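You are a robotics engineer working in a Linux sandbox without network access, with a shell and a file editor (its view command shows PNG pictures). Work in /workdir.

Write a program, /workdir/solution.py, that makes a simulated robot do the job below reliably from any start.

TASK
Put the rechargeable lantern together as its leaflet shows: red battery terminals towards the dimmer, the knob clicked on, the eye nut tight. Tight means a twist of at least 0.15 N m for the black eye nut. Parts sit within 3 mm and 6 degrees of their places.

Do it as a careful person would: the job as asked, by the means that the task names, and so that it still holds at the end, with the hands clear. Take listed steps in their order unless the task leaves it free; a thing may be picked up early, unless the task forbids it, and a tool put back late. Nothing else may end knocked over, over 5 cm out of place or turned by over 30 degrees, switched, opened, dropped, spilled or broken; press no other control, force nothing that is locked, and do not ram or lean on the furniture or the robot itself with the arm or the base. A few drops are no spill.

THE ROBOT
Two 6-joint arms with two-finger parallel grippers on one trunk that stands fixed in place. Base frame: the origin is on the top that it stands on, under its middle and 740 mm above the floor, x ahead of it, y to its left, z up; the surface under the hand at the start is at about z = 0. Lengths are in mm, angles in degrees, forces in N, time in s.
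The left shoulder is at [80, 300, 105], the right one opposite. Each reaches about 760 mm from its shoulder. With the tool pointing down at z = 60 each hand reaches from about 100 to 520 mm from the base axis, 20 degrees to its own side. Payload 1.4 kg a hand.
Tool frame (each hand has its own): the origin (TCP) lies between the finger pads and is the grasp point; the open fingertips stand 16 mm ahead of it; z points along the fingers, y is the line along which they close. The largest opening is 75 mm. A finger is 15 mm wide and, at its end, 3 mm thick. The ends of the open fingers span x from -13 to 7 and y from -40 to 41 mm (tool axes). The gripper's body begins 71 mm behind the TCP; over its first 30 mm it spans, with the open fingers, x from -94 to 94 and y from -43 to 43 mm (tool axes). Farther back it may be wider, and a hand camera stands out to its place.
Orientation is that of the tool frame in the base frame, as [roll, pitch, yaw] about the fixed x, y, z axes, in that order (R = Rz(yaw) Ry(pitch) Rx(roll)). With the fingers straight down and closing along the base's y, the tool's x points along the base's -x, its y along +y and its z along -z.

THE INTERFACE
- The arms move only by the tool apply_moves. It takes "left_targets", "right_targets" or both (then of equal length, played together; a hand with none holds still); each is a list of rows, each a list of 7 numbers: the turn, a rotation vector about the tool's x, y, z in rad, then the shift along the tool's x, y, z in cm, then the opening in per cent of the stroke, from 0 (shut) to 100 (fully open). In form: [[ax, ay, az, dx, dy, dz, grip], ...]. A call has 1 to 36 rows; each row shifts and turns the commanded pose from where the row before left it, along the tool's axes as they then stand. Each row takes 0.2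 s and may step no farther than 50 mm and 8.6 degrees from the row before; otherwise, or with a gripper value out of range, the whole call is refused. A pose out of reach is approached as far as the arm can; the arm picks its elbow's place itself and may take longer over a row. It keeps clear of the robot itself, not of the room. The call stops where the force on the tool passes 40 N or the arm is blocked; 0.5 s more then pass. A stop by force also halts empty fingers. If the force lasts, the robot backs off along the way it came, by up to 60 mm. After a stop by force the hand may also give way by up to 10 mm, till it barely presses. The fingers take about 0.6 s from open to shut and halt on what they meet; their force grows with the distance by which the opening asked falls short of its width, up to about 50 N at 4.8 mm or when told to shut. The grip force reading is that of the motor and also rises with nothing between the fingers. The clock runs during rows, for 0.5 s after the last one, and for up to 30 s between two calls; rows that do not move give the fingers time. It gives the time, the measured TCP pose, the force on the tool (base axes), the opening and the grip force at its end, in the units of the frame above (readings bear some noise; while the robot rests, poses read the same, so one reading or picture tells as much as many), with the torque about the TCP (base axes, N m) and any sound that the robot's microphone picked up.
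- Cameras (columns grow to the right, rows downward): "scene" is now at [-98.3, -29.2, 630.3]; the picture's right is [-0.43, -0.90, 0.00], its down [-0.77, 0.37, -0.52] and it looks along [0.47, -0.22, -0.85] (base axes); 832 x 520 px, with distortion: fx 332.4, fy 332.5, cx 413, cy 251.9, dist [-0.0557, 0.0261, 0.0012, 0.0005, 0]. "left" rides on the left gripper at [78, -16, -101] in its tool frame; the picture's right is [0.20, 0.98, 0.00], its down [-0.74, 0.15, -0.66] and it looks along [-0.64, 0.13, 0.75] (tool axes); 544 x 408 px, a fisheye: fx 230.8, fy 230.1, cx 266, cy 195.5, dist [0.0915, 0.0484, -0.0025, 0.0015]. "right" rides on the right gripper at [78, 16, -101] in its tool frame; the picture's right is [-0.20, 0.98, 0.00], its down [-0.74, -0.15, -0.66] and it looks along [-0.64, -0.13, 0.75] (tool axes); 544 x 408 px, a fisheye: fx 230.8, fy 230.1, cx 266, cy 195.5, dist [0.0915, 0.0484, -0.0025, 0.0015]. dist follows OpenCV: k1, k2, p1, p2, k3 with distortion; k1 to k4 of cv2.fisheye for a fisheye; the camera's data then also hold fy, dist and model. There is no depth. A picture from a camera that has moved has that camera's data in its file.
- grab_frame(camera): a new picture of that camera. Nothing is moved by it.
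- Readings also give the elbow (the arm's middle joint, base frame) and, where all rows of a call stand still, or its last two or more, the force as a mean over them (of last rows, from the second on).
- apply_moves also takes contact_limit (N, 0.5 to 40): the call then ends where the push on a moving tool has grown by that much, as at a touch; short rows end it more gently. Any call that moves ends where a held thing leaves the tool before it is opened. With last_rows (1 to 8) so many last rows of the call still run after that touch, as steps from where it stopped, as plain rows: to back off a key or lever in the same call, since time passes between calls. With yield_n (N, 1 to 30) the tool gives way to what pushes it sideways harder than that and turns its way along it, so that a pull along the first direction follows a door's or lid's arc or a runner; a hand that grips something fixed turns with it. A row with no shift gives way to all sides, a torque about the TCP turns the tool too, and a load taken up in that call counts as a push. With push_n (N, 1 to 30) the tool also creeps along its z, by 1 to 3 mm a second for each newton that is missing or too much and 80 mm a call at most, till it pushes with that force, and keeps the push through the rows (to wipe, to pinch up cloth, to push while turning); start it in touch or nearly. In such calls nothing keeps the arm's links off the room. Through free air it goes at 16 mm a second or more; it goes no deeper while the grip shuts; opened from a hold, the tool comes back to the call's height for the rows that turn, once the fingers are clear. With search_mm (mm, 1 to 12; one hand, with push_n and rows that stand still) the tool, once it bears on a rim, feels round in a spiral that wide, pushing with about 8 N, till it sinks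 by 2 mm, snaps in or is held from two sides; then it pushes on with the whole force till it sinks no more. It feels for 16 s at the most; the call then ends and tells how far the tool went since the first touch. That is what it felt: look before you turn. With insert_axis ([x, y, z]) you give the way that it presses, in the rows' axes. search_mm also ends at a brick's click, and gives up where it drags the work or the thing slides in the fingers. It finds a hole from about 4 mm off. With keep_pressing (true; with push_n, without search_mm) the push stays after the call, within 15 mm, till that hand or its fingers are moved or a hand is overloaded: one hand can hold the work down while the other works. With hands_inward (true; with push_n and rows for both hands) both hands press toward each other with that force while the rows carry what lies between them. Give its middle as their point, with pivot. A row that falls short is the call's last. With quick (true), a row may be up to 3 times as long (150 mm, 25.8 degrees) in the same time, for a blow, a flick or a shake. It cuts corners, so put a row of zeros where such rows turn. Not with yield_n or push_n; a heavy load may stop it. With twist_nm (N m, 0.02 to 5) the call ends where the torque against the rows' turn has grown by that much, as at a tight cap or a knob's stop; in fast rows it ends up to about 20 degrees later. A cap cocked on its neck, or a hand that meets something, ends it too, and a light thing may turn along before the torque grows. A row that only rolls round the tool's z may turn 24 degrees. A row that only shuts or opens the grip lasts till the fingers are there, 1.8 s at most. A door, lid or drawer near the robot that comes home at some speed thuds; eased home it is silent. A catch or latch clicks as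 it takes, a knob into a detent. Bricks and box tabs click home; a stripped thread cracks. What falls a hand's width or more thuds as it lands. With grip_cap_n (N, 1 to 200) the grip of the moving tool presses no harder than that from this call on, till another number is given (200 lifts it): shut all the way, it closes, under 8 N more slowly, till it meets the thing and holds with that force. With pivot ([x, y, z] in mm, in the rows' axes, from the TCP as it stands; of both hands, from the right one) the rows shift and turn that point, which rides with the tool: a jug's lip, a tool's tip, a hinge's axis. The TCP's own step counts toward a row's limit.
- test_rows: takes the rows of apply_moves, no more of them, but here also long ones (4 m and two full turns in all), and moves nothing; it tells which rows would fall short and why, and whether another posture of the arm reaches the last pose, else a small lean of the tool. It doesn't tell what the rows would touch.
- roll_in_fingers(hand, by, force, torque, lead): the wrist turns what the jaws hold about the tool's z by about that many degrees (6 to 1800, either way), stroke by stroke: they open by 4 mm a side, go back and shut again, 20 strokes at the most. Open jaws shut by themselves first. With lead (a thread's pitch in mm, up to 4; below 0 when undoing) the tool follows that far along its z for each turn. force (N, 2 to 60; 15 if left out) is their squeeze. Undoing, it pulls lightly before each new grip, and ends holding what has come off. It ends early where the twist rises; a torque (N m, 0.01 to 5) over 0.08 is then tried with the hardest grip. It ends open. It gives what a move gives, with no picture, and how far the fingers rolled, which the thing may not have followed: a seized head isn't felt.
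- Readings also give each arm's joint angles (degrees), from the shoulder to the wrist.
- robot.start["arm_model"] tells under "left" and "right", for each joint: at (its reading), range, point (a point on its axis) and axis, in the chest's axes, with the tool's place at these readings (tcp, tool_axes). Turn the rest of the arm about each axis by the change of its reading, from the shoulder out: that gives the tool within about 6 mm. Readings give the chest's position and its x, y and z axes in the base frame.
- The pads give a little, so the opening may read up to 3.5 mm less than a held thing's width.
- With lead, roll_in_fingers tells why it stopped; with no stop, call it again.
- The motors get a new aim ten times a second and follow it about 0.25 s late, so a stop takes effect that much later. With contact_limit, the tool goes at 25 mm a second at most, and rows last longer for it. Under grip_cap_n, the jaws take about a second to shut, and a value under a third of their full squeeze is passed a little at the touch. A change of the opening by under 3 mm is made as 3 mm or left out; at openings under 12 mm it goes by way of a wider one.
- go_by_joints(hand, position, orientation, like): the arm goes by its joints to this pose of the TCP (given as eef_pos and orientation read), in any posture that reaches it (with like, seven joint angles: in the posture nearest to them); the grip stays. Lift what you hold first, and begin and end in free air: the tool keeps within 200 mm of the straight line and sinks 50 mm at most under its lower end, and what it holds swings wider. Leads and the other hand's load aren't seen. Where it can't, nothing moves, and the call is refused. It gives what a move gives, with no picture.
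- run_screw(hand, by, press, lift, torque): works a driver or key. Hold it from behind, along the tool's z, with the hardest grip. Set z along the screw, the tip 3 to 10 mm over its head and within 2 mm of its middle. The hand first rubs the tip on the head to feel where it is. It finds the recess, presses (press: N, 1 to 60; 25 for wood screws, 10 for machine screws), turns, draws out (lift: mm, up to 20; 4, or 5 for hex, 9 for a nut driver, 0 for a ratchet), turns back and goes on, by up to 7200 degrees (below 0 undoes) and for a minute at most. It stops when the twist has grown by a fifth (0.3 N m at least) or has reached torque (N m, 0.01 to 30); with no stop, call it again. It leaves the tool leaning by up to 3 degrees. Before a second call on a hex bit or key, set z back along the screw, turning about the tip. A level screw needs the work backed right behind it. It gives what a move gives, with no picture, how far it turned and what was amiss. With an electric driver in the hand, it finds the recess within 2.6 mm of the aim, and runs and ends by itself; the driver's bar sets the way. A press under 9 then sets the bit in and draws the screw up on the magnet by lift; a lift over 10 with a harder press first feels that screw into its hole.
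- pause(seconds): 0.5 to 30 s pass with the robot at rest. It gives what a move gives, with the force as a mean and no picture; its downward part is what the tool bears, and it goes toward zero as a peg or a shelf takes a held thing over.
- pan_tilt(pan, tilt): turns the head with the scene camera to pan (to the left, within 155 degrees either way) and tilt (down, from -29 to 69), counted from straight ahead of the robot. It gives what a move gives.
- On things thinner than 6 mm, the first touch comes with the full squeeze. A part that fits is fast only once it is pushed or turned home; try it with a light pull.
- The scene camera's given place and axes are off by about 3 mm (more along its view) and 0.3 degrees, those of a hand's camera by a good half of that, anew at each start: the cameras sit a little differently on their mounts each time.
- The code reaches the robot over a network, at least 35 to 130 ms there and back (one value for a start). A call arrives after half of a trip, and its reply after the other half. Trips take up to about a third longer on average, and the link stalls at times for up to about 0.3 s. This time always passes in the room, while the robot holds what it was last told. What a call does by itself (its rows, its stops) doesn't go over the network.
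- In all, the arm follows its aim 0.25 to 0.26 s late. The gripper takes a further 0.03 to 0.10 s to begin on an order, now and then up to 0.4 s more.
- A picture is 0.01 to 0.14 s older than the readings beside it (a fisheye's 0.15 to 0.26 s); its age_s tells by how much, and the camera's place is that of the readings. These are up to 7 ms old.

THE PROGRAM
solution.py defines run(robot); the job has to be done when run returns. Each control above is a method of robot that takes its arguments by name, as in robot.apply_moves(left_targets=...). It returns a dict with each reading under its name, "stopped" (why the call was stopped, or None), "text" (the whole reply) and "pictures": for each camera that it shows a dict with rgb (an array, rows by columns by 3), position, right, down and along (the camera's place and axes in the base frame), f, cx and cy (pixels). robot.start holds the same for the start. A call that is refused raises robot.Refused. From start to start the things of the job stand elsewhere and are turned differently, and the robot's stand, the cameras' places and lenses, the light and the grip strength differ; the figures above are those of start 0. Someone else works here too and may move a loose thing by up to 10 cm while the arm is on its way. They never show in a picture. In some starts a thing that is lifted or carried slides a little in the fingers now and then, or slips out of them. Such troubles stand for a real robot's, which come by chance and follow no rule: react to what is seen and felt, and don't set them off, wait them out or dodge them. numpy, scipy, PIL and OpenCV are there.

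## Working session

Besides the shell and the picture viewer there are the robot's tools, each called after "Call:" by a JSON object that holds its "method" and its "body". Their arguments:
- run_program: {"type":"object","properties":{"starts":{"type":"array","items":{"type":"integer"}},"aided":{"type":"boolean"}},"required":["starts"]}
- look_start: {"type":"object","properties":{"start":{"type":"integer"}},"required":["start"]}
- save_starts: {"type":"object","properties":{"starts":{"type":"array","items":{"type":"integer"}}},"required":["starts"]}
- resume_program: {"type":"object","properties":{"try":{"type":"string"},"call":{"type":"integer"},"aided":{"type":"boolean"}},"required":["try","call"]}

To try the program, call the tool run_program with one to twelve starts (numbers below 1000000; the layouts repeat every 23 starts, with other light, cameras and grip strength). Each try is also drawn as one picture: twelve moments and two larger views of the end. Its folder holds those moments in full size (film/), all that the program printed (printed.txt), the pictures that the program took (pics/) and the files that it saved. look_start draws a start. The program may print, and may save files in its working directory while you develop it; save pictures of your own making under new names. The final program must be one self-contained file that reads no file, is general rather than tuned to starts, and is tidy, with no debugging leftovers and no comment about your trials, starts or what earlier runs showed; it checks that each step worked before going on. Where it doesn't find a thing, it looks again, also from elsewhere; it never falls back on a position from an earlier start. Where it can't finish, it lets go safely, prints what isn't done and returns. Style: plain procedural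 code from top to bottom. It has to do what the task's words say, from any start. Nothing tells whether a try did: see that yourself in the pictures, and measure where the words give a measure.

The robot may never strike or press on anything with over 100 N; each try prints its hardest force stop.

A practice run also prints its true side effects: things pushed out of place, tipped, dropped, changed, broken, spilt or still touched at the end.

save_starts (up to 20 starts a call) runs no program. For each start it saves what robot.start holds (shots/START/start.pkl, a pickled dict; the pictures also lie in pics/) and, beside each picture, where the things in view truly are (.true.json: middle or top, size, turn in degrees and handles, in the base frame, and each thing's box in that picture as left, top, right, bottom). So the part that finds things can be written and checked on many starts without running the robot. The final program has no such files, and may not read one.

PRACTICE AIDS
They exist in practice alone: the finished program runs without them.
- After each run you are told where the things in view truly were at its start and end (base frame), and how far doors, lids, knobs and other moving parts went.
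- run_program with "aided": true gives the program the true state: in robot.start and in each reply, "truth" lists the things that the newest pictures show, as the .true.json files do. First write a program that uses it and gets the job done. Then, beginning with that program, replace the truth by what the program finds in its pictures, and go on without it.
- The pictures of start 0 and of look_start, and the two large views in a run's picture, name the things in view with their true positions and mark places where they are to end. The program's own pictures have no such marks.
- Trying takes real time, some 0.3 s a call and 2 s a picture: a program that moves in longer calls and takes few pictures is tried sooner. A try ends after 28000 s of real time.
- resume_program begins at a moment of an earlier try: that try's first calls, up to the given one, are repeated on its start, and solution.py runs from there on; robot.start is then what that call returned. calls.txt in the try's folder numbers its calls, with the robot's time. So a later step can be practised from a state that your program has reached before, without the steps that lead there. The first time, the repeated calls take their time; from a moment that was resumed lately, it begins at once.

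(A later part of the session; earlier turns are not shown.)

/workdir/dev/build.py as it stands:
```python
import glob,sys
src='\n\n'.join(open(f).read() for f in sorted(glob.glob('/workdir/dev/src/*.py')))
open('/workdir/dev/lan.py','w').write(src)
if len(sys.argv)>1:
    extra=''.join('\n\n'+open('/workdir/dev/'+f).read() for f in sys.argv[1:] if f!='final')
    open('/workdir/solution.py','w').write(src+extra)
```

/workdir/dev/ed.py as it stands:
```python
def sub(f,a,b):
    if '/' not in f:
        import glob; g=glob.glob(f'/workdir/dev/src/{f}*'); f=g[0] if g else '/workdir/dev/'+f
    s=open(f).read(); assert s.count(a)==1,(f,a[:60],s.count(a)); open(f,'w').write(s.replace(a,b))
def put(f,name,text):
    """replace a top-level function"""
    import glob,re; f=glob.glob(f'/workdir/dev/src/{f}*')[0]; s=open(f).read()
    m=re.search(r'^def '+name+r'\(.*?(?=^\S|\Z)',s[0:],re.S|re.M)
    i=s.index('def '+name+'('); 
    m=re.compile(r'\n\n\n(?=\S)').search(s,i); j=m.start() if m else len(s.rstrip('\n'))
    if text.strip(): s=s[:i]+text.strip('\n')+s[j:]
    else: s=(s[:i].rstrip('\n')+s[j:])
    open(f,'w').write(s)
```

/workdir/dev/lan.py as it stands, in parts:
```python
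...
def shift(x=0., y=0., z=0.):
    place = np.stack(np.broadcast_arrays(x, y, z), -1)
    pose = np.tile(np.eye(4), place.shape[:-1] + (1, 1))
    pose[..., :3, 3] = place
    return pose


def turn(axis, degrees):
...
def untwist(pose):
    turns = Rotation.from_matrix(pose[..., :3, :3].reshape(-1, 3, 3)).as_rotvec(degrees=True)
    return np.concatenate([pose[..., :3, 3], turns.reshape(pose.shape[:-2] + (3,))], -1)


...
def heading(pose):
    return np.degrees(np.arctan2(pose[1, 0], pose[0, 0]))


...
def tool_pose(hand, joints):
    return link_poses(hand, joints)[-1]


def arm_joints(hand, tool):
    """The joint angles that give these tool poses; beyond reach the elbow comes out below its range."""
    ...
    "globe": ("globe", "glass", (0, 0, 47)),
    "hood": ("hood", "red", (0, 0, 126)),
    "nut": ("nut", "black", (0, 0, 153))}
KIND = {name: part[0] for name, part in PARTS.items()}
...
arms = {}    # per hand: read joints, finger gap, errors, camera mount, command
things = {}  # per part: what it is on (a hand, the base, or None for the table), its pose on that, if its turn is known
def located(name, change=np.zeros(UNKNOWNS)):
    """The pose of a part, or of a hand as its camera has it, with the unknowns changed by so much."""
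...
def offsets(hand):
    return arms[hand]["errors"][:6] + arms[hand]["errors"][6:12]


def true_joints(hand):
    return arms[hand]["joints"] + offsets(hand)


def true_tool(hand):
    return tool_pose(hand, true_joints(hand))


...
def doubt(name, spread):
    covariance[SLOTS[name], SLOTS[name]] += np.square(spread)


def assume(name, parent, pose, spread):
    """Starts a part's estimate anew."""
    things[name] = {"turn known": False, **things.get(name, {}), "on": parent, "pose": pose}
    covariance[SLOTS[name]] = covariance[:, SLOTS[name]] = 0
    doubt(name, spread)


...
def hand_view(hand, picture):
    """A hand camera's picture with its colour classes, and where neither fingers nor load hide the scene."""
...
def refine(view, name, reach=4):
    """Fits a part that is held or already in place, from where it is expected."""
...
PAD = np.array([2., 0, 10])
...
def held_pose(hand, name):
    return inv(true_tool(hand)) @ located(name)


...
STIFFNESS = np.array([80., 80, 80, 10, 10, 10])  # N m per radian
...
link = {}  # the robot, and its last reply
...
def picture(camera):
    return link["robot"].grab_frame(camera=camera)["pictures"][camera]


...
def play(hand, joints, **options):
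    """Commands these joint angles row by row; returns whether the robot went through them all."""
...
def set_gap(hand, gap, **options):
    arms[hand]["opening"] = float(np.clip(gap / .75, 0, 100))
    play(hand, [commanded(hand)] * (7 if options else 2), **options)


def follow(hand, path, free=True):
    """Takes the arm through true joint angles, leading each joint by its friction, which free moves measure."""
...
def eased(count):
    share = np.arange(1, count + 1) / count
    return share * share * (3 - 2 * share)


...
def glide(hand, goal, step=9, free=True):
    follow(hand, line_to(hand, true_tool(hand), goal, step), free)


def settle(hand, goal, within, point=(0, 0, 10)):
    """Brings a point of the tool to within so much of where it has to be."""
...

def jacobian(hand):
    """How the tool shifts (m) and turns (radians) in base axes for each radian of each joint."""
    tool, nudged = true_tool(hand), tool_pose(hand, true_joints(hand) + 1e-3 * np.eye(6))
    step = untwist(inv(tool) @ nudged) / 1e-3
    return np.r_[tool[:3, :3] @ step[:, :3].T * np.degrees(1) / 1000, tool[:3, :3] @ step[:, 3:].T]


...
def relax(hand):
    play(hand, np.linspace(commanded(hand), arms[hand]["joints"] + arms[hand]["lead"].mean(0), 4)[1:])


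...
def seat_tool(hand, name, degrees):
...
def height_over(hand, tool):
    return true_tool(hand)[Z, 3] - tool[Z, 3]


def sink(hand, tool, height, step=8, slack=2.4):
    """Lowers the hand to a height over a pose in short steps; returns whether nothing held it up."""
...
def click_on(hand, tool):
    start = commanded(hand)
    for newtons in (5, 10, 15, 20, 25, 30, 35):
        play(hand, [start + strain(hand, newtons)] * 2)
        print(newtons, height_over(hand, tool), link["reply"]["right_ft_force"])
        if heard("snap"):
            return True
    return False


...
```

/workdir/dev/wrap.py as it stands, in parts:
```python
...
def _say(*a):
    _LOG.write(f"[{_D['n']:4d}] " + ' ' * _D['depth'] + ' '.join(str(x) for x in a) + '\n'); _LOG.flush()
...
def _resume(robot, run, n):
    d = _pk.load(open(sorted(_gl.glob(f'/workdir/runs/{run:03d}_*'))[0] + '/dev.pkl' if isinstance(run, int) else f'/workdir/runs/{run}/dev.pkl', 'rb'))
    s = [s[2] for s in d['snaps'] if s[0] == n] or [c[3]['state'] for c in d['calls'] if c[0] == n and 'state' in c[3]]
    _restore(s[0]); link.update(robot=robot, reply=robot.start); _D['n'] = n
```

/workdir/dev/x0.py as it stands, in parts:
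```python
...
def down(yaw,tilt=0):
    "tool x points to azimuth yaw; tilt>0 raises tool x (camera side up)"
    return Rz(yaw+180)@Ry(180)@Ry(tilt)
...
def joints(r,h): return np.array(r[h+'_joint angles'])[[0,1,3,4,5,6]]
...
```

View /workdir/start0/pics/000_scene.png

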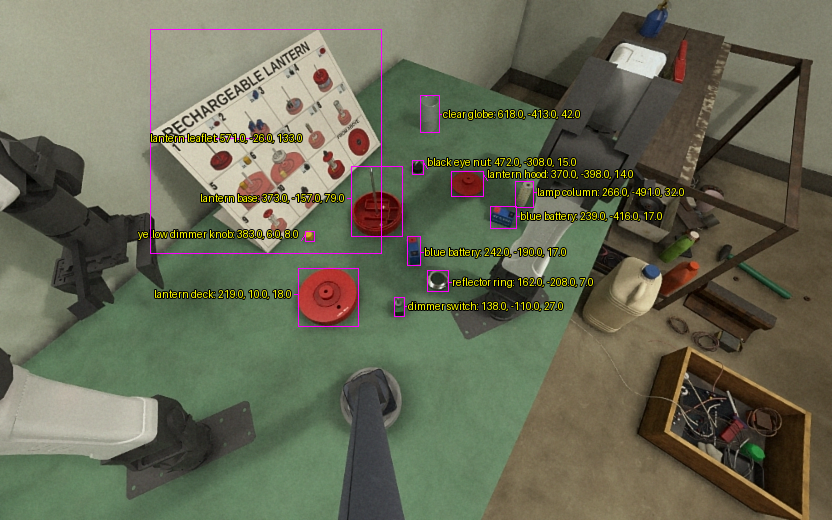

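```bash
cd /workdir/dev && ls ../runs ../runs/017_start23 && ./lg 17 440 520 && cat ../runs/017_start23/printed.txt | tail; cat ov.py util.py; cat ../shots/0/pics/000_scene.true.json | head -c 5000
```

```text
../runs:
003_start4
004_start4
005_start4
006_start4
007_start4
008_start4
009_start2
009_start4
010_start23
010_start24
010_start25
010_start26
010_start27
010_start28
010_start29
010_start30
010_start31
010_start32
010_start33
010_start34
011_start23
012_start23
013_start23
014_start23
015_start23
016_start23
017_start23

../runs/017_start23:
calls.txt
dev.pkl
film
film.png
log.txt
pics
printed.txt
solution.py
[ 441] settle(right,<369.2,-399.8,60.2,-180>,1.5) err [ 0.4 -0.78 0.29] [-0.15 -0.04 -0.05]
[ 446] settle(right,<369.2,-399.4,35.2,-180>,0.7) err [1.26 0.06 0.3 ] [ 0.11 -0.22 -0.07]
[ 447] refine(right,hood,6) -> True q0.71 s2 <370.6,-399.3,0.1,0>
[ 448] set_gap(right,0){'grip_cap_n': 35} gap 26.8 force 30.1
[ 450] check_hold(right,hood) -> True q0.77 s1 d[-0.02 0.09 0.53 -0.13 -0.07 -0.05] held [11.13 0.11 32.86] mid [ 369.06 -398.15 67.61] yaw 0 tilt 0.3 TRUE [368.0, -397.0, 67.0] -164.0 1
[ 450] seat(right,hood)
[ 450] approach_seat(right,hood)
[ 452] check_hold(right,hood) -> True q0.70 s0 d[ 0.02 -0.08 -0.06 -0.11 -0.03 -0.09] held [11.13 0.04 32.92] mid [ 368.73 -157.03 176.39] yaw -6 tilt 0.0 TRUE [371.0, -157.0, 176.0] -170.0 0
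[ 453] -> 20 
[ 454] settle(right,<370.4,-157.3,196.3,174>,1.5,[11, 0, 33]) err [ 0.88 -0.1 0.26] [-0. -0.05 0.01]
[ 455] refine(right,hood) -> True q0.69 s0 d[ 0.05 -0.03 -0.04 -0.04 -0.05 -0.01] [11.5 0.77 34.5 ]
[ 455] refine(right,base) -> True q0.87 s13 <371.0,-157.2,0.1,-26>
[ 456] settle(right,<370.6,-157.6,195.4,174>,0.8,[11, 0, 33]) err [ 0.62 -0.36 0.13] [ 0.04 -0.08 -0. ]
[ 457] glide(right,<370.6,-157.6,195.4,174>,4){'free': False} err [-1.87 0.21 -0.47] [ 0.17 0.43 -0.08]
[ 457] sink(right,<370.6,-157.6,160.9,174>,34.5){'slack': 5} -> True h 34.0
[ 457] feel_in(right,hood,<370.6,-157.6,160.9,174>,31.5,False)
[ 458] glide(right,<370.6,-157.6,192.4,174>,4){'free': False} err [-0.18 0.33 0.88] [-0.04 0.13 -0.18]
[ 459] glide(right,<370.6,-157.6,189.9,174>,4){'free': False} err [ 0.11 -0.27 2.49] [0.13 0.13 0. ]
[ 459] sink(right,<370.6,-157.6,160.9,174>,25.5,2.5) -> False h 31.5
[ 461] glide(right,<370.3,-157.3,189.4,174>,4){'free': False} err [ 0.9 -0.71 0.57] [-0. 0.13 -0.09]
[ 462] glide(right,<370.3,-157.3,187.5,174>,4){'free': False} err [-0.4 0.37 0.1 ] [ 0.02 0.24 -0.27]
[ 463] glide(right,<370.3,-157.3,186.4,174>,4){'free': False} err [ 0.67 -0.12 0.6 ] [0.07 0.03 0.1 ]
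[ 463] sink(right,<370.3,-157.3,160.9,174>,25.5,2.5) -> True h 26.1
[ 463] -> <370.3,-157.3,160.9,174> 
[ 464] glide(right,<370.3,-157.3,179.0,174>,4){'free': False} err [-0.33 0.85 1.28] [-0.1 0.04 -0.37]
[ 465] glide(right,<370.3,-157.3,171.0,174>,4){'free': False} err [ 0.31 -0.46 0.28] [ 0.17 -0.06 0.1 ]
[ 466] glide(right,<370.3,-157.3,168.9,174>,4){'free': False} err [ 0.5 -0.17 0.25] [ 0. 0.04 -0.09]
[ 466] sink(right,<370.3,-157.3,160.9,174>,8){'slack': 5} -> True h 8.3
[ 466] feel_in(right,hood,<370.3,-157.3,160.9,174>,5,False)
[ 467] glide(right,<370.3,-157.3,166.6,174>,4){'free': False} err [-0.39 0.52 1.02] [ 0.13 0.05 -0.28]
[ 468] glide(right,<370.3,-157.3,164.1,174>,4){'free': False} err [ 0.18 -0.08 0.7 ] [0.16 0.14 0.1 ]
[ 469] glide(right,<370.3,-157.3,161.6,174>,4){'free': False} err [ 0.68 -0.58 0.89] [ 0. 0.05 -0.09]
[ 470] glide(right,<370.3,-157.3,159.9,174>,4){'free': False} err [0.38 0.52 1.36] [ 0.04 -0.05 -0.28]
[ 470] sink(right,<370.3,-157.3,160.9,174>,-1,2.5) -> True h 0.4
[ 470] -> <370.3,-157.3,160.9,174> 
[ 471] glide(right,<370.3,-157.3,158.4,174>,4){'free': False} err [ 0.56 -0.59 2.83] [-0.11 -0.27 0.09]
[ 471] sink(right,<370.3,-157.3,160.9,174>,-2.5) -> False h 0.3
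[ 471] -> (<370.3,-157.3,160.9,174>,20) 
[ 471] release(right,hood,base,<0.0,0.0,126.0,20>,37.5)
[ 476] refine(right,hood) -> True q0.90 s1 [ -0.01 0.23 125.74] tilt [-0.12 0.07]
[ 476] TRUTH [('tern base', [373.0, -157.0, 79.0], -28.0, 0, [0.0, 159.0]), ('tern hood', [373.0, -156.0, 139.0], -169.0, 0, [125.0, 152.0])]
[ 476] install(nut)
[ 476] examine(right,nut)
[ 478] -> True errors [ 0.78 -0. 0.27 0. 1.43 -3.14] [-0.33 -0.63 -1.54 0.23 -0.11 -0.04]
[ 478] plan_part(nut,10)
[ 478] -> (right,(0,7,9),None) tilt -25
[ 478] pick(right,nut,(0,7,9))
[ 485] settle(right,<471.5,-305.7,45.0,90>,1.5) err [0.72 0.64 1. ] [-0.33 -0.07 -0.1 ]
[ 490] settle(right,<471.5,-305.7,20.0,90>,0.7) err [ 0.14 1.21 -0.16] [0.16 0.05 0.09]
[ 491] refine(right,nut,6) -> True q0.93 s2 <471.5,-308.1,-0.1,-0>
[ 492] set_gap(right,0){'grip_cap_n': 35} gap 26.8 force 29.6
[ 494] check_hold(right,nut) -> True q0.88 s3 d[-0.23 0.65 -1.06 0.25 0.13 -0.01] held [ 5.58 -0.22 20.97] mid [ 470.92 -307.89 65.69] yaw -0 tilt 0.4 TRUE [472.0, -308.0, 65.0] -66.0 1
[ 494] seat(right,nut)
[ 494] approach_seat(right,nut)
[ 496] check_hold(right,nut) -> True q0.88 s1 d[-0.03 -0.16 -0.21 0.13 0.08 -0.04] held [ 5.52 -0.25 21.23] mid [ 369.71 -158.39 182.65] yaw 114 tilt 0.2 TRUE [370.0, -159.0, 184.0] 49.0 0
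[ 497] -> 140 
[ 498] settle(right,<366.9,-158.4,183.2,-156>,1.5,[6, 0, 21]) err [0.24 0.26 0.34] [-0.14 0.04 0.15]
[ 499] refine(right,nut) -> True q0.86 s1 d[-0.04 -0.14 -0.15 0.19 0.09 -0. ] [ 5.84 0.44 22.97]
[ 499] refine(right,base) -> True q0.90 s1 <370.4,-156.5,0.1,-26>
[ 499] settle(right,<366.7,-158.5,182.3,-156>,0.8,[6, 0, 21]) err [0.28 0.29 0.6 ] [-0.01 0.26 0.06]
[ 500] glide(right,<366.7,-158.5,182.3,-156>,4){'free': False} err [-0.45 1.06 -0.69] [-0.12 0.4 0.02]
[ 500] sink(right,<366.7,-158.5,174.8,-156>,7.5){'slack': 5} -> True h 6.8
[ 500] feel_in(right,nut,<366.7,-158.5,174.8,-156>,4.5,False)
[ 501] glide(right,<366.7,-158.5,179.1,-156>,4){'free': False} err [ 0.92 -0.24 -0.59] [-0.01 0.21 0.01]
[ 502] glide(right,<366.7,-158.5,176.6,-156>,4){'free': False} err [2.4 0.38 1.33] [ 0.27 -0.27 -0.1 ]
[ 503] glide(right,<366.7,-158.5,174.1,-156>,4){'free': False} err [2.59 0.08 3.52] [ 0.29 -0.88 0.06]
[ 503] sink(right,<366.7,-158.5,174.8,-156>,-1.5,2.5) -> False h 2.8
[ 505] glide(right,<366.6,-159.0,174.6,-156>,4){'free': False} err [2.44 0.91 3.1 ] [ 0.19 -0.58 -0.11]
[ 507] glide(right,<367.3,-158.2,174.7,-156>,4){'free': False} err [1.94 0.17 2.75] [ 0.18 -0.48 -0.11]
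[ 509] glide(right,<365.9,-158.4,174.6,-156>,4){'free': False} err [3.15 0.31 2.9 ] [ 0.18 -0.48 -0.11]
[ 511] glide(right,<367.2,-159.3,174.6,-156>,4){'free': False} err [2.28 0.63 3.15] [ 0.23 -0.58 -0.02]
[ 513] glide(right,<366.8,-157.5,174.6,-156>,4){'free': False} err [ 2.35 -0.41 3. ] [ 0.14 -0.58 -0.2 ]
[ 515] glide(right,<365.9,-159.2,174.6,-156>,4){'free': False} err [3.44 0.89 3. ] [ 0.2 -0.78 -0.12]
[ 517] glide(right,<367.9,-158.6,174.6,-156>,4){'free': False} err [1.49 0.15 2.7 ] [ 0.24 -0.68 -0.03]
[ 519] glide(right,<365.8,-157.6,174.6,-156>,4){'free': False} err [ 3.18 -0.22 3.11] [ 0.25 -0.67 -0.21]
EXC Trouble('the nut does not go into its seat')
placed 9 cpu 11 real 740
from util import *
import sys,copy,os
STATE=('arms','things','room','table_shades','mistakes','covariance')
def restore(s):
    s=copy.deepcopy(s)
    for k in s:
        g=getattr(L,k)
        if isinstance(g,dict): g.clear(); g.update(s[k])
        else: g[:]=s[k]
_c={}
def rdir(run):
    return run if '/' in str(run) else sorted(glob.glob(f'/workdir/runs/{int(run):03d}_*'))[0]
def load(run):
    d=rdir(run)
    if d not in _c: _c[d]=pickle.load(open(d+'/dev.pkl','rb'))
    return _c[d]
def grabs(run): return [c for c in load(run)['calls'] if c[1]=='grab_frame']
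def pic(run,n):
    g=grabs(run); k=[c[0] for c in g].index(n); c=g[k]; cam=c[2]['camera']
    fs=sorted(f for f in glob.glob(rdir(run)+'/pics/*.png') if not os.path.basename(f).startswith('000'))
    f=fs[k+len(fs)-len(g)]; assert cam in f,(f,cam,len(fs),len(g))
    return cam,{**c[3]['pic'],'rgb':cv2.imread(f)[...,::-1].copy()},c[3]['state']
def view_at(run,n):
    cam,p,s=pic(run,n); restore(s)
    return scene_view(p) if cam=='scene' else hand_view(cam,p)
def edges(im,view,name,k,col=(255,255,0),local=None):
    local=inv(view['pose'])@located(name) if local is None else local
    try: pts=outline(view,shape_of(name),local,neighbours(view,name))[0]
    except Exception as e: return
    for u,v in (pixels(view,moved(local,pts))+.5)*k: cv2.circle(im,(int(u),int(v)),0 if k<3 else 1,col,-1)
def overlay(view,names=None,k=2,centre=None,size=None,gain=1):
    im=cv2.resize(np.uint8((view['rgb']*float(gain)).clip(0,255)),None,fx=k,fy=k,interpolation=cv2.INTER_CUBIC)
    for n in (things if names is None else names):
        c=moved(inv(view['pose']),middle(n)[None])[0]
        if c[2]>0: edges(im,view,n,k,(0,255,255) if things[n]['on'] in HANDS else (255,255,0))
    if centre is not None:
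        u,v=pixels(view,moved(inv(view['pose']),middle(centre)[None]))[0]*k
        im=cv2.getRectSubPix(im,(size*k,size*k),(float(int(u)),float(int(v))))
    return im
def save(ims,cols,f='/workdir/tmp/o.png',labels=None):
    h=max(i.shape[0] for i in ims); w=max(i.shape[1] for i in ims); rows=-(-len(ims)//cols)
    M=np.zeros((h*rows,w*cols,3),np.uint8)
    for j,i in enumerate(ims):
        y,x=j//cols*h,j%cols*w; M[y:y+i.shape[0],x:x+i.shape[1]]=i
        if labels: cv2.putText(M,str(labels[j]),(x+3,y+14),0,.5,(255,255,255),1)
    cv2.imwrite(f,M[...,::-1])
def diag(view,name,k=4,size=120,gain=1.2,refit=5,local=None,centre=None):
    local=inv(view['pose'])@located(name) if local is None else local; r=None
    if refit:
        r=fit(view,name,local,refit); local=r['local'] if r else local
    im=cv2.resize(np.uint8((view['rgb']*float(gain)).clip(0,255)),None,fx=k,fy=k,interpolation=cv2.INTER_CUBIC)
    pts,out,sides,rim=outline(view,shape_of(name),local,neighbours(view,name))
    if len(pts):
        uv=pixels(view,moved(local,pts)); off,sure=find_edges(view,uv,out,sides,2)
        for p,o,f,s,sd in zip(uv,out,off,sure,sides.T):
            plain=COLOUR[sd[0]]!=COLOUR[sd[1]]
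            col=(0,0,255) if s<(.25 if plain else .08) else (255,0,255) if abs(f)>1 else (0,255,0) if plain else (0,255,255)
            a=(p+.5)*k; b=(p+o*f*(s>.05)+.5)*k
            cv2.line(im,tuple(np.int32(a).tolist()),tuple(np.int32(b).tolist()),col,1); cv2.circle(im,tuple(np.int32(a).tolist()),1,col,-1)
    c=np.array([[0,0,HEIGHT[name]/2]]) if centre is None else np.array([centre])
    u,v=pixels(view,moved(local,c))[0]*k
    im=cv2.getRectSubPix(im,(size*k,size*k),(float(int(u)),float(int(v))))
    cv2.putText(im,f"{name} q{r['quality']:.2f} s{r['surprise']:.0f}" if r else name,(60,14),0,.5,(255,255,0),1)
    return im
if __name__=='__main__':
    # ov.py run centre|- size k n...
    run,centre,size,k=sys.argv[1],sys.argv[2].replace('_',' '),int(sys.argv[3]),int(sys.argv[4]); ns=[int(x) for x in sys.argv[5:]]
    gain=float(os.environ.get('GAIN',1))
    ims=[overlay(view_at(run,n),[] if os.environ.get('RAW') else None,k,None if centre=='-' else centre,size,gain) for n in ns]
    save(ims,max(1,min(len(ims),1500//ims[0].shape[1])),labels=ns)
import lan as L, pickle, json, glob, numpy as np, cv2, time
from lan import *
from mont import montage,label,crop
np.set_printoptions(precision=2,suppress=True,linewidth=170)
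TRUE={'lantern base':'base','blue battery':'battery','dimmer switch':'dimmer','lantern deck':'deck','reflector ring':'reflector','lamp column':'column','clear globe':'globe','lantern hood':'hood','black eye nut':'nut','yellow dimmer knob':'knob','lantern leaflet':'leaflet'}
def read_tool(r,h):
    T=shift(*r[h+'_eef_pos']);T[:3,:3]=Rotation.from_euler('xyz',r[h+'_orientation'],degrees=True).as_matrix();return T
def fake_init(r):
    table_shades.clear();things.clear();covariance[:]=0;room.clear()
    for h in HANDS:
        arms[h]=dict(joints=arm_joints(h,read_tool(r,h)),gap=r[h+'_finger_gap'],errors=np.zeros(18));doubt(h,ARM_SPREAD)
        if 'pictures' in r: arms[h]['mount']=inv(read_tool(r,h))@camera_pose(r['pictures'][h])
def layout(s):
    d={}
    for f in glob.glob(f'/workdir/shots/{s%23}/pics/*.true.json'):
        for t in json.load(open(f))['things']:
            if t['name'] in TRUE: d[t['name'],tuple(t['centre'])]=t
    return [(TRUE[t['name']],shift(*t['centre'][:2])@turn(Z,t['yaw'])) for t in d.values()]
def draw(im,view,shape,pose,col=(255,255,0)):
    uv=pixels(view,moved(inv(view['pose'])@pose,shape[0].reshape(-1,3)))
    cv2.polylines(im,[cv2.convexHull(np.int32(uv.clip(-2000,2000)))],True,col,1)
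{"time_s": 0.0, "things": [{"name": "lantern base", "centre": [373.0, -157.0, 79.0], "size": [116.0, 116.0, 158.0], "yaw": -28.0, "tilt": 0, "foot_top_z": [0.0, 159.0], "box": [351, 166, 402, 236]}, {"name": "blue battery", "centre": [239.0, -416.0, 17.0], "size": [22.0, 50.0, 34.0], "yaw": 130.0, "tilt": 0, "foot_top_z": [0.0, 35.0], "box": [490, 206, 516, 228]}, {"name": "blue battery", "centre": [242.0, -190.0, 17.0], "size": [22.0, 50.0, 34.0], "yaw": 73.0, "tilt": 0, "foot_top_z": [0.0, 35.0], "box": [407, 236, 420, 265]}, {"name": "dimmer switch", "centre": [138.0, -110.0, 27.0], "size": [30.0, 16.0, 54.0], "yaw": -20.0, "tilt": 0, "foot_top_z": [0.0, 54.0], "box": [394, 297, 404, 316]}, {"name": "lantern deck", "centre": [219.0, 10.0, 18.0], "size": [116.0, 116.0, 35.0], "yaw": -71.0, "tilt": 0, "foot_top_z": [0.0, 35.0], "box": [298, 268, 358, 326]}, {"name": "reflector ring", "centre": [162.0, -208.0, 7.0], "size": [44.0, 44.0, 13.0], "yaw": 53.0, "tilt": 0, "foot_top_z": [0.0, 13.0], "box": [427, 270, 448, 291]}, {"name": "lamp column", "centre": [266.0, -491.0, 32.0], "size": [24.0, 23.0, 64.0], "yaw": -122.0, "tilt": 0, "foot_top_z": [0.0, 64.0], "box": [515, 181, 533, 207]}, {"name": "clear globe", "centre": [618.0, -413.0, 42.0], "size": [50.0, 50.0, 84.0], "yaw": 112.0, "tilt": 0, "foot_top_z": [0.0, 84.0], "box": [420, 95, 439, 132]}, {"name": "lantern hood", "centre": [370.0, -398.0, 14.0], "size": [80.0, 80.0, 27.0], "yaw": -164.0, "tilt": 0, "foot_top_z": [0.0, 27.0], "box": [451, 171, 483, 196]}, {"name": "yellow dimmer knob", "centre": [383.0, 6.0, 8.0], "size": [17.0, 17.0, 15.0], "yaw": 29.0, "tilt": 0, "foot_top_z": [0.0, 15.0], "box": [305, 231, 314, 241]}, {"name": "black eye nut", "centre": [472.0, -308.0, 15.0], "size": [28.0, 28.0, 31.0], "yaw":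 -68.0, "tilt": 0, "foot_top_z": [0.0, 31.0], "box": [412, 160, 423, 174]}, {"name": "lantern leaflet", "centre": [571.0, -26.0, 133.0], "size": [420.0, 193.0, 265.0], "yaw": -59.0, "tilt": 0, "foot_top_z": [0.0, 265.0], "box": [150, 29, 381, 253]}]}
```

```bash
cd /workdir/dev && python3 - <<'E'
from ed import *
put('70','jacobian','')
put('70','strain','''
def strain(hand, joints, newtons):
    """How far the commands must run ahead of these postures for the pads to press straight down."""
    heights = (tool_pose(hand, joints[..., None, :] + np.r_[np.zeros((1, 6)), 1e-3 * np.eye(6)]) @ shift(*PAD))[..., Z, 3]
    return -newtons * np.degrees(np.degrees(heights[..., 1:] - heights[..., :1])) / STIFFNESS


def press_along(hand, path, newtons, **options):
    """Takes the arm through true joint angles while it presses down; returns whether it went all the way."""
    way, lead = (np.gradient(path, axis=0) / .1).clip(-1, 1), arms[hand]["lead"]
    commands = path - offsets(hand) + lead.mean(0) + way * (lead[1] - lead[0]) / 2 + strain(hand, path, newtons)
    return play(hand, commands, **options)
''')
sub('85','strain(hand, newtons)','strain(hand, true_joints(hand), newtons)')
sub('85','''        print(newtons, height_over(hand, tool), link["reply"]["right_ft_force"])
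''','')
sub('20','(0, 0, 126)','(0, 0, 125.5)')
sub('20','(0, 0, 153)','(0, 0, 152.5)')
E
cat > exp.py <<'E'
def _tr(*names): return [(t['name'][-4:], t['centre'], t['yaw'], t['tilt'], t['foot_top_z']) for t in _D.get('truth', []) if any(n in t['name'] for n in names)]
def _main(robot):
    _resume(robot, 17, 499)
    hand = 'right'
    things['hood']['pose'][2, 3] = 125.5
    mid = 140
    tool = seat_tool(hand, 'nut', mid + 60)
    grip = inv(held_pose(hand, 'nut'))
    foot = held_pose(hand, 'nut')[:3, 3]
    glide(hand, shift(z=12) @ true_tool(hand))
    settle(hand, shift(z=10) @ tool, 1.5, foot)
    view = hand_view(hand, picture(hand))
    for part in ['nut', 'base']: refine(view, part)
    _say(_tr('nut', 'base'))
    tool = seat_tool(hand, 'nut', mid + 60)
    settle(hand, shift(z=9) @ tool, .8, foot)
    sink(hand, tool, 1, 2.5)
    yaw0 = heading(tool @ inv(grip))
    for k in range(7):
        start = true_tool(hand); c = (start @ inv(grip))[:3, 3]
        for a in range(0, 120, 30):
            path = arm_joints(hand, shift(*c) @ turn(Z, -np.linspace(a, a + 30, 7)) @ shift(*-c) @ start)
            press_along(hand, path, 5)
            e = untwist(true_tool(hand) @ inv(grip) @ inv(shift(*c) @ turn(Z, -a - 30) @ shift(*-c) @ start @ inv(grip)))
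            _say('stroke', k, a + 30, 'pos', (true_tool(hand) @ inv(grip))[:3, 3], 'rot', e[3:], link['reply']['right_torque'], link['reply']['right_ft_force'])
        relax(hand)
        if k == 0:
            picture(hand); _say(_tr('nut', 'base'))
            assume('nut', 'base', shift(z=(inv(located('base')) @ located('nut'))[2, 3]), [.3, .3, 2, .3, .3, 1])
        set_gap(hand, 38)
        view = hand_view(hand, picture(hand)); doubt('base', [1, 1, 0, 0, 0, 2]); doubt('nut', [0, 0, .5, 0, 0, 0])
        for part in ['base', 'nut']: refine(view, part)
        _say(_tr('nut', 'base'))
        c = located('nut')[:3, 3]
        follow(hand, arm_joints(hand, shift(*c) @ shift(z=2) @ turn(Z, yaw0 - 120 + 120 * eased(16)) @ grip))
        view = hand_view(hand, picture(hand))
        for part in ['base', 'nut']: refine(view, part)
        settle(hand, shift(*located('nut')[:3, 3]) @ shift(z=1.5) @ turn(Z, yaw0) @ grip, .7)
        set_gap(hand, 0, grip_cap_n=35)
E
python3 build.py wrap.py exp.py
```

```text
(no output)
```

Call:
{"method": "resume_program", "body": {"try": "runs/017_start23", "call": 499, "aided": true}}

```text
start 23: the program ran to its end; ended at 903 s after 99 calls; force stops 0; side effects: wl nut is still touched; picture: runs/018_start23/film.png
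truly, at the start (base frame, mm): lantern base middle [373.0, -157.0, 79.0], turned -28.0 degrees; blue battery middle [239.0, -416.0, 17.0], turned 130.0 degrees; blue battery middle [242.0, -190.0, 17.0], turned 73.0 degrees; dimmer switch middle [138.0, -110.0, 27.0], turned -20.0 degrees; lantern deck middle [219.0, 10.0, 18.0], turned -71.0 degrees; reflector ring middle [162.0, -208.0, 7.0], turned 53.0 degrees; lamp column middle [266.0, -491.0, 32.0], turned -122.0 degrees; clear globe middle [618.0, -413.0, 42.0], turned 112.0 degrees; lantern hood middle [370.0, -398.0, 14.0], turned -164.0 degrees; yellow dimmer knob middle [383.0, 6.0, 8.0], turned 29.0 degrees; black eye nut middle [472.0, -308.0, 15.0], turned -68.0 degrees; lantern leaflet middle [571.0, -26.0, 133.0], turned -59.0 degrees
truly, at the end (base frame, mm): lantern base middle [374.0, -158.0, 80.0], turned -28.0 degrees; lantern deck middle [374.0, -157.0, 42.0], turned -29.0 degrees; reflector ring middle [374.0, -157.0, 54.0], turned 4.0 degrees; lamp column middle [374.0, -158.0, 91.0], turned 49.0 degrees; clear globe middle [375.0, -157.0, 89.0], turned 137.0 degrees; lantern hood middle [375.0, -157.0, 139.0], turned -170.0 degrees; yellow dimmer knob middle [356.0, -191.0, 56.0], turned 6.0 degrees; black eye nut middle [374.0, -158.0, 171.0], turned -10.0 degrees; lantern leaflet middle [571.0, -26.0, 133.0], turned -59.0 degrees; clamp disc middle [-118.0, 642.0, 5.0], turned -59.0 degrees; scrap tray middle [-202.0, 520.0, 12.0], turned -59.0 degrees; burnt transformer middle [-180.0, 732.0, 14.0], turned -39.0 degrees; new transformer middle [-292.0, 660.0, 14.0], turned 11.0 degrees
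placed 10 cpu 3 real 777
```

```bash
cd /workdir/dev && SKIP='XXXX' ./lg 18 | cut -c1-190; cat ../runs/018_start23/printed.txt | tail -5
```

```text
[ 501] settle(right,<370.2,-160.9,184.1,-96>,1.5,[6, 0, 21]) err [0.12 1.47 0.05] [0.02 0.2 0.09]
[ 502] refine(right,nut) -> True q0.76 s17 d[-0. -0.27 0.45 0.15 0.04 -0.04] [ 5.46 0.48 22.48]
[ 502] refine(right,base) -> True q0.84 s2 <370.6,-156.8,0.1,-26>
[ 502] [('base', [373.0, -157.0, 79.0], -28.0, 0, [0.0, 159.0]), (' nut', [372.0, -154.0, 180.0], 107.0, 1, [165.0, 196.0])]
[ 505] settle(right,<370.3,-161.6,182.7,-96>,0.8,[6, 0, 21]) err [-0.56 0.01 0.54] [ 0.09 -0.12 -0.03]
[ 506] glide(right,<370.3,-161.6,180.7,-96>,4){'free': False} err [ 0.52 0.21 -0.79] [ 0.25 -0.11 -0.12]
[ 507] glide(right,<370.3,-161.6,178.2,-96>,4){'free': False} err [ 0.6 -0. -0.9] [ 0.09 -0.12 -0.03]
[ 508] glide(right,<370.3,-161.6,175.7,-96>,4){'free': False} err [ 0.5 -0.21 0.81] [ 0.08 -0.02 -0.03]
[ 509] glide(right,<370.3,-161.6,174.7,-96>,4){'free': False} err [0.3 0.8 1.65] [-0. -0.01 -0.21]
[ 509] sink(right,<370.3,-161.6,173.7,-96>,1,2.5) -> True h 2.6
[ 510] stroke 0 30 pos [ 371.22 -157.02 154.44] rot [-0.06 0.14 0.14] [-0.05, -0.03, 0.08] [2.8, 1.0, 6.1]
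[ 511] stroke 0 60 pos [ 371.34 -157.28 154.39] rot [-0.02 0.13 0.24] [-0.07, -0.08, 0.1] [1.1, 0.6, 6.0]
[ 512] stroke 0 90 pos [ 371.26 -157.12 154.24] rot [-0.13 0.25 0.17] [0.05, -0.07, 0.07] [-0.5, -1.5, 5.2]
[ 513] stroke 0 120 pos [ 371.02 -157.45 153.99] rot [-0.27 0.19 0.31] [0.0, -0.01, 0.08] [-2.1, -3.1, 2.6]
[ 515] [('base', [373.0, -157.0, 79.0], -28.0, 0, [0.0, 159.0]), (' nut', [373.0, -157.0, 173.0], -13.0, 0, [157.0, 188.0])]
[ 516] set_gap(right,38) gap 37.8 force 0.1
[ 517] refine(right,base) -> True q0.84 s1 <370.3,-156.6,0.1,-27>
[ 517] refine(right,nut) -> True q0.93 s3 [ 0.08 -0.03 156.21] tilt [ 0.12 -0.02]
[ 517] [('base', [373.0, -157.0, 79.0], -28.0, 0, [0.0, 159.0]), (' nut', [373.0, -157.0, 173.0], -13.0, 0, [157.0, 188.0])]
[ 519] refine(right,base) -> True q0.84 s2 <370.7,-157.1,0.1,-26>
[ 519] refine(right,nut) -> True q0.86 s1 [ 0.22 -0. 156.12] tilt [0.14 0.02]
[ 520] settle(right,<370.9,-161.7,179.3,-96>,0.7) err [ 0.21 0.53 -0.32] [ 0. 0.09 -0.23]
[ 521] set_gap(right,0){'grip_cap_n': 35} gap 26.8 force 33.8
[ 522] stroke 1 30 pos [ 371.9 -157.04 157.04] rot [0.06 0.14 0.76] [-0.13, -0.09, 0.06] [3.1, 0.5, 6.8]
[ 523] stroke 1 60 pos [ 372.22 -157.91 156.97] rot [0.01 0.36 0.47] [-0.06, -0.03, 0.09] [2.7, 1.0, 5.7]
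[ 524] stroke 1 90 pos [ 371.85 -157.56 156.72] rot [-0.05 0.57 0.26] [0.1, -0.08, 0.1] [-2.7, -2.1, 2.7]
[ 525] stroke 1 120 pos [ 371.37 -157.75 156.54] rot [0.29 0.7 0.14] [0.06, -0.07, 0.04] [-2.5, -3.2, 1.9]
[ 527] set_gap(right,38) gap 37.6 force 0.0
[ 528] refine(right,base) -> True q0.90 s1 <370.5,-157.0,0.1,-27>
[ 528] refine(right,nut) -> True q0.90 s1 [ 0.26 -0. 156.09] tilt [0.19 0. ]
[ 528] [('base', [373.0, -157.0, 79.0], -28.0, 0, [0.0, 159.0]), (' nut', [373.0, -157.0, 172.0], -133.0, 0, [157.0, 188.0])]
[ 530] refine(right,base) -> True q0.84 s1 <370.7,-157.4,0.1,-26>
[ 530] refine(right,nut) -> True q0.93 s2 [ 0.32 0. 155.88] tilt [0.19 0.09]
[ 534] settle(right,<371.0,-161.9,179.0,-96>,0.7) err [ 0.15 -0.66 0.3 ] [ 0.02 -0.01 -0.09]
[ 535] set_gap(right,0){'grip_cap_n': 35} gap 26.4 force 32.5
[ 536] stroke 2 30 pos [ 371.03 -158.29 157.12] rot [-0.33 0.31 0.63] [-0.1, -0.12, 0.08] [0.1, 0.4, 6.8]
[ 537] stroke 2 60 pos [ 370.58 -157.86 157.08] rot [-0.2 0.29 0.6 ] [0.01, 0.01, 0.04] [3.5, 0.4, 7.2]
[ 538] stroke 2 90 pos [ 370.61 -157.24 156.71] rot [0.01 0.67 0.42] [-0.02, -0.07, 0.07] [-3.3, -1.9, 2.8]
[ 539] stroke 2 120 pos [ 370.76 -157.09 156.78] rot [0.19 0.65 0.26] [0.05, -0.07, 0.02] [-4.4, -2.1, 1.4]
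[ 541] set_gap(right,38) gap 38.4 force 0.0
[ 542] refine(right,base) -> True q0.91 s1 <370.6,-157.0,0.1,-26>
[ 542] refine(right,nut) -> True q0.93 s2 [ 0.35 -0.01 155.62] tilt [0.26 0.07]
[ 542] [('base', [373.0, -157.0, 79.0], -28.0, 0, [0.0, 159.0]), (' nut', [373.0, -157.0, 172.0], 107.0, 0, [157.0, 187.0])]
[ 544] refine(right,base) -> True q0.87 s1 <370.8,-157.5,0.1,-26>
[ 544] refine(right,nut) -> True q0.92 s3 [ 0.37 0. 155.37] tilt [0.29 0.14]
[ 546] settle(right,<371.0,-162.0,178.5,-96>,0.7) err [ 0.14 0.04 -0.58] [-0.02 0.12 -0.15]
[ 547] set_gap(right,0){'grip_cap_n': 35} gap 26.8 force 33.6
[ 548] stroke 3 30 pos [ 370.87 -158.54 154.81] rot [ 0.35 -0.14 0.68] [-0.11, -0.07, 0.07] [2.6, 1.1, 7.5]
[ 549] stroke 3 60 pos [ 370.76 -158.42 155.04] rot [ 0.1 -0.02 1.3 ] [-0.06, -0.16, 0.08] [2.1, 0.4, 4.1]
[ 550] stroke 3 90 pos [ 370.78 -158.2 154.28] rot [0.15 0.03 1.07] [-0.19, -0.03, 0.06] [-1.8, -0.9, 3.9]
[ 551] stroke 3 120 pos [ 370.47 -157.5 154.34] rot [0.76 0.28 0.81] [-0.19, 0.16, 0.06] [-2.4, -1.8, 3.2]
[ 553] set_gap(right,38) gap 37.8 force 0.0
[ 554] refine(right,base) -> True q0.91 s1 <370.8,-157.7,0.1,-27>
[ 554] refine(right,nut) -> True q0.93 s3 [ 0.38 -0.02 155.12] tilt [0.38 0.12]
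[ 554] [('base', [373.0, -157.0, 79.0], -28.0, 0, [0.0, 159.0]), (' nut', [373.0, -157.0, 172.0], -12.0, 0, [156.0, 187.0])]
[ 556] refine(right,base) -> True q0.84 s1 <370.9,-158.0,0.1,-27>
[ 556] refine(right,nut) -> True q0.91 s1 [ 0.39 -0.01 155.03] tilt [0.4 0.15]
[ 558] settle(right,<371.2,-162.6,178.2,-96>,0.7) err [ 0.65 0.03 -0.18] [-0.03 0.04 -0.12]
[ 559] set_gap(right,0){'grip_cap_n': 35} gap 26.8 force 33.2
[ 560] stroke 4 30 pos [ 371.03 -159.06 155.75] rot [-0.14 -0.1 0.96] [-0.13, -0.18, 0.05] [1.8, 0.6, 7.4]
[ 561] stroke 4 60 pos [ 370.71 -158.51 155.82] rot [-0.17 0.07 1.03] [-0.14, -0.02, 0.08] [3.0, 0.8, 6.2]
[ 562] stroke 4 90 pos [ 370.68 -157.96 155.49] rot [-0.16 0.56 0.62] [-0.07, -0.09, 0.1] [-2.9, -2.3, 0.8]
[ 563] stroke 4 120 pos [ 370.62 -157.77 155.49] rot [-0. 0.09 1.03] [-0.13, 0.16, 0.08] [-1.3, -1.4, 2.8]
[ 565] set_gap(right,38) gap 37.8 force 0.1
[ 566] refine(right,base) -> True q0.89 s0 <371.1,-157.9,0.1,-27>
[ 566] refine(right,nut) -> True q0.92 s1 [ 0.38 -0.03 154.76] tilt [0.42 0.14]
[ 566] [('base', [373.0, -157.0, 79.0], -28.0, 0, [0.0, 159.0]), (' nut', [373.0, -157.0, 171.0], -131.0, 0, [156.0, 187.0])]
[ 568] refine(right,base) -> True q0.84 s1 <371.1,-158.3,0.1,-27>
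[ 568] refine(right,nut) -> True q0.88 s2 [ 0.36 -0.04 154.63] tilt [0.43 0.21]
[ 570] settle(right,<371.2,-162.8,177.8,-96>,0.7) err [-0.53 -0.06 -0.24] [0.15 0. 0.08]
[ 571] set_gap(right,0){'grip_cap_n': 35} gap 26.8 force 30.2
[ 572] stroke 5 30 pos [ 371.35 -158.39 155.08] rot [0.01 0.1 0.3 ] [-0.02, -0.07, 0.07] [2.6, 0.2, 6.5]
[ 573] stroke 5 60 pos [ 371.79 -158.88 154.94] rot [0.07 0.2 0.68] [-0.16, -0.14, 0.08] [-0.5, 0.0, 4.4]
[ 574] stroke 5 90 pos [ 371.48 -158.87 154.71] rot [0.09 0.47 0.57] [-0.13, -0.15, 0.08] [-3.3, -1.3, 0.4]
[ 575] stroke 5 120 pos [ 370.92 -158.06 154.56] rot [0.41 0.45 0.3 ] [-0.13, 0.13, 0.07] [-1.4, -0.4, 1.8]
[ 577] set_gap(right,38) gap 37.8 force 0.1
[ 578] refine(right,base) -> True q0.90 s0 <371.0,-157.9,0.1,-27>
[ 578] refine(right,nut) -> True q0.81 s2 [ 0.36 -0.05 154.28] tilt [0.46 0.19]
[ 578] [('base', [373.0, -158.0, 79.0], -28.0, 0, [0.0, 159.0]), (' nut', [373.0, -158.0, 171.0], 109.0, 0, [156.0, 186.0])]
[ 580] refine(right,base) -> True q0.89 s1 <371.0,-158.4,0.1,-27>
[ 580] refine(right,nut) -> True q0.89 s2 [ 0.36 -0.05 154.13] tilt [0.45 0.25]
[ 583] settle(right,<371.2,-163.0,177.3,-96>,0.7) err [ 0.45 -0.07 -0.08] [-0.03 0.08 -0.02]
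[ 584] set_gap(right,0){'grip_cap_n': 35} gap 26.8 force 33.4
[ 585] stroke 6 30 pos [ 370.34 -159.17 154.18] rot [-0.01 0.12 0.49] [0.05, -0.1, 0.07] [3.4, 0.6, 5.0]
[ 586] stroke 6 60 pos [ 369.99 -158.75 154.09] rot [0.09 0.35 0.8 ] [-0.11, -0.06, 0.07] [1.0, -0.6, 5.3]
[ 587] stroke 6 90 pos [ 369.75 -157.85 153.65] rot [0.08 0.59 0.54] [0.02, -0.12, 0.08] [-2.3, -2.9, 2.8]
[ 588] stroke 6 120 pos [ 370.04 -157.54 153.85] rot [0.65 0.68 0.7 ] [-0.21, 0.12, 0.03] [-0.7, -1.5, 2.9]
[ 590] set_gap(right,38) gap 37.8 force 0.1
[ 591] refine(right,base) -> True q0.93 s1 <371.0,-158.1,0.1,-27>
[ 591] refine(right,nut) -> True q0.86 s1 [ 0.36 -0.07 153.96] tilt [0.49 0.22]
[ 591] [('base', [373.0, -158.0, 79.0], -28.0, 0, [0.0, 159.0]), (' nut', [373.0, -158.0, 171.0], -10.0, 0, [155.0, 186.0])]
[ 593] refine(right,base) -> True q0.85 s1 <371.2,-158.4,0.1,-27>
[ 593] refine(right,nut) -> True q0.88 s0 [ 0.34 -0.06 153.95] tilt [0.49 0.24]
[ 597] settle(right,<371.2,-163.1,177.1,-96>,0.7) err [1.78 0.2 0.46] [ 0.29 -0.06 -0. ]
[ 598] set_gap(right,0){'grip_cap_n': 35} gap 26.8 force 33.7
placed 10 cpu 3 real 777
```

```bash
cd /workdir/dev && cat > exp.py <<'E'
def _tr(*names): return [(t['name'][-4:], t['centre'], t['yaw'], t['tilt'], t['foot_top_z']) for t in _D.get('truth', []) if any(n in t['name'] for n in names)]
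def _main(robot):
    _resume(robot, 17, 499)
    hand = 'right'
    grip = inv(held_pose(hand, 'nut'))
    _resume(robot, 18, 593)
    yaw0 = heading(true_tool(hand) @ inv(grip))
    done = False
    for k in range(7, 22):
        view = hand_view(hand, picture(hand))
        for part in ['base', 'nut']: refine(view, part)
        _say(_tr('nut', 'base'))
        settle(hand, shift(*located('nut')[:3, 3]) @ shift(z=1.5) @ turn(Z, yaw0) @ grip, .7)
        set_gap(hand, 0, grip_cap_n=35)
        start = true_tool(hand); c = (start @ inv(grip))[:3, 3]
        a = 0; tight = 0
        while a < 120:
            step = 3 if tight else 60 if k < 11 else 10
            path = arm_joints(hand, shift(*c) @ turn(Z, -np.linspace(a, a + step, 3 + step // 6)) @ shift(*-c) @ start)
            press_along(hand, path, 10); a += step
            e = untwist(true_tool(hand) @ inv(grip) @ inv(shift(*c) @ turn(Z, -a) @ shift(*-c) @ start @ inv(grip)))
            tz = link['reply']['right_torque'][2]
            if tight or tz > .14 or a % 60 == 0: _say('stroke', k, a, 'pos', (true_tool(hand) @ inv(grip))[:3, 3], 'rot', e[3:], link['reply']['right_torque'], link['reply']['right_ft_force'])
            if tight or tz > .14:
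                tight += 1; picture(hand); _say(_tr('nut', 'base'))
            if tight > 14: done = True; break
        relax(hand)
        set_gap(hand, 38)
        doubt('base', [1, 1, 0, 0, 0, 2]); doubt('nut', [0, 0, .5, 0, 0, 0])
        if done: break
        c = located('nut')[:3, 3]
        follow(hand, arm_joints(hand, shift(*c) @ shift(z=2) @ turn(Z, yaw0 - 120 + 120 * eased(16)) @ grip))
    glide(hand, shift(z=40) @ true_tool(hand))
    picture(hand); _say(_tr('nut', 'base'))
E
python3 build.py wrap.py exp.py
```

```text
(no output)
```

Call:
{"method": "resume_program", "body": {"try": "runs/018_start23", "call": 593, "aided": true}}

```text
start 23: the program ran to its end; ended at 1183 s after 198 calls; force stops 0; side effects: none; picture: runs/019_start23/film.png
truly, at the start (base frame, mm): lantern base middle [373.0, -157.0, 79.0], turned -28.0 degrees; blue battery middle [239.0, -416.0, 17.0], turned 130.0 degrees; blue battery middle [242.0, -190.0, 17.0], turned 73.0 degrees; dimmer switch middle [138.0, -110.0, 27.0], turned -20.0 degrees; lantern deck middle [219.0, 10.0, 18.0], turned -71.0 degrees; reflector ring middle [162.0, -208.0, 7.0], turned 53.0 degrees; lamp column middle [266.0, -491.0, 32.0], turned -122.0 degrees; clear globe middle [618.0, -413.0, 42.0], turned 112.0 degrees; lantern hood middle [370.0, -398.0, 14.0], turned -164.0 degrees; yellow dimmer knob middle [383.0, 6.0, 8.0], turned 29.0 degrees; black eye nut middle [472.0, -308.0, 15.0], turned -68.0 degrees; lantern leaflet middle [571.0, -26.0, 133.0], turned -59.0 degrees
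truly, at the end (base frame, mm): lantern base middle [374.0, -158.0, 79.0], turned -31.0 degrees; lantern deck middle [373.0, -158.0, 42.0], turned -31.0 degrees; reflector ring middle [374.0, -157.0, 53.0], turned 1.0 degrees; lamp column middle [374.0, -159.0, 91.0], turned 46.0 degrees; clear globe middle [374.0, -157.0, 89.0], turned 134.0 degrees; lantern hood middle [374.0, -158.0, 138.0], turned -173.0 degrees; yellow dimmer knob middle [354.0, -191.0, 56.0], turned 4.0 degrees; black eye nut middle [374.0, -158.0, 167.0], turned -172.0 degrees; lantern leaflet middle [571.0, -26.0, 133.0], turned -59.0 degrees; clamp disc middle [-118.0, 642.0, 5.0], turned -59.0 degrees; scrap tray middle [-202.0, 520.0, 12.0], turned -59.0 degrees; burnt transformer middle [-180.0, 732.0, 14.0], turned -39.0 degrees; new transformer middle [-292.0, 660.0, 14.0], turned 11.0 degrees
placed 10 cpu 4 real 1604
```

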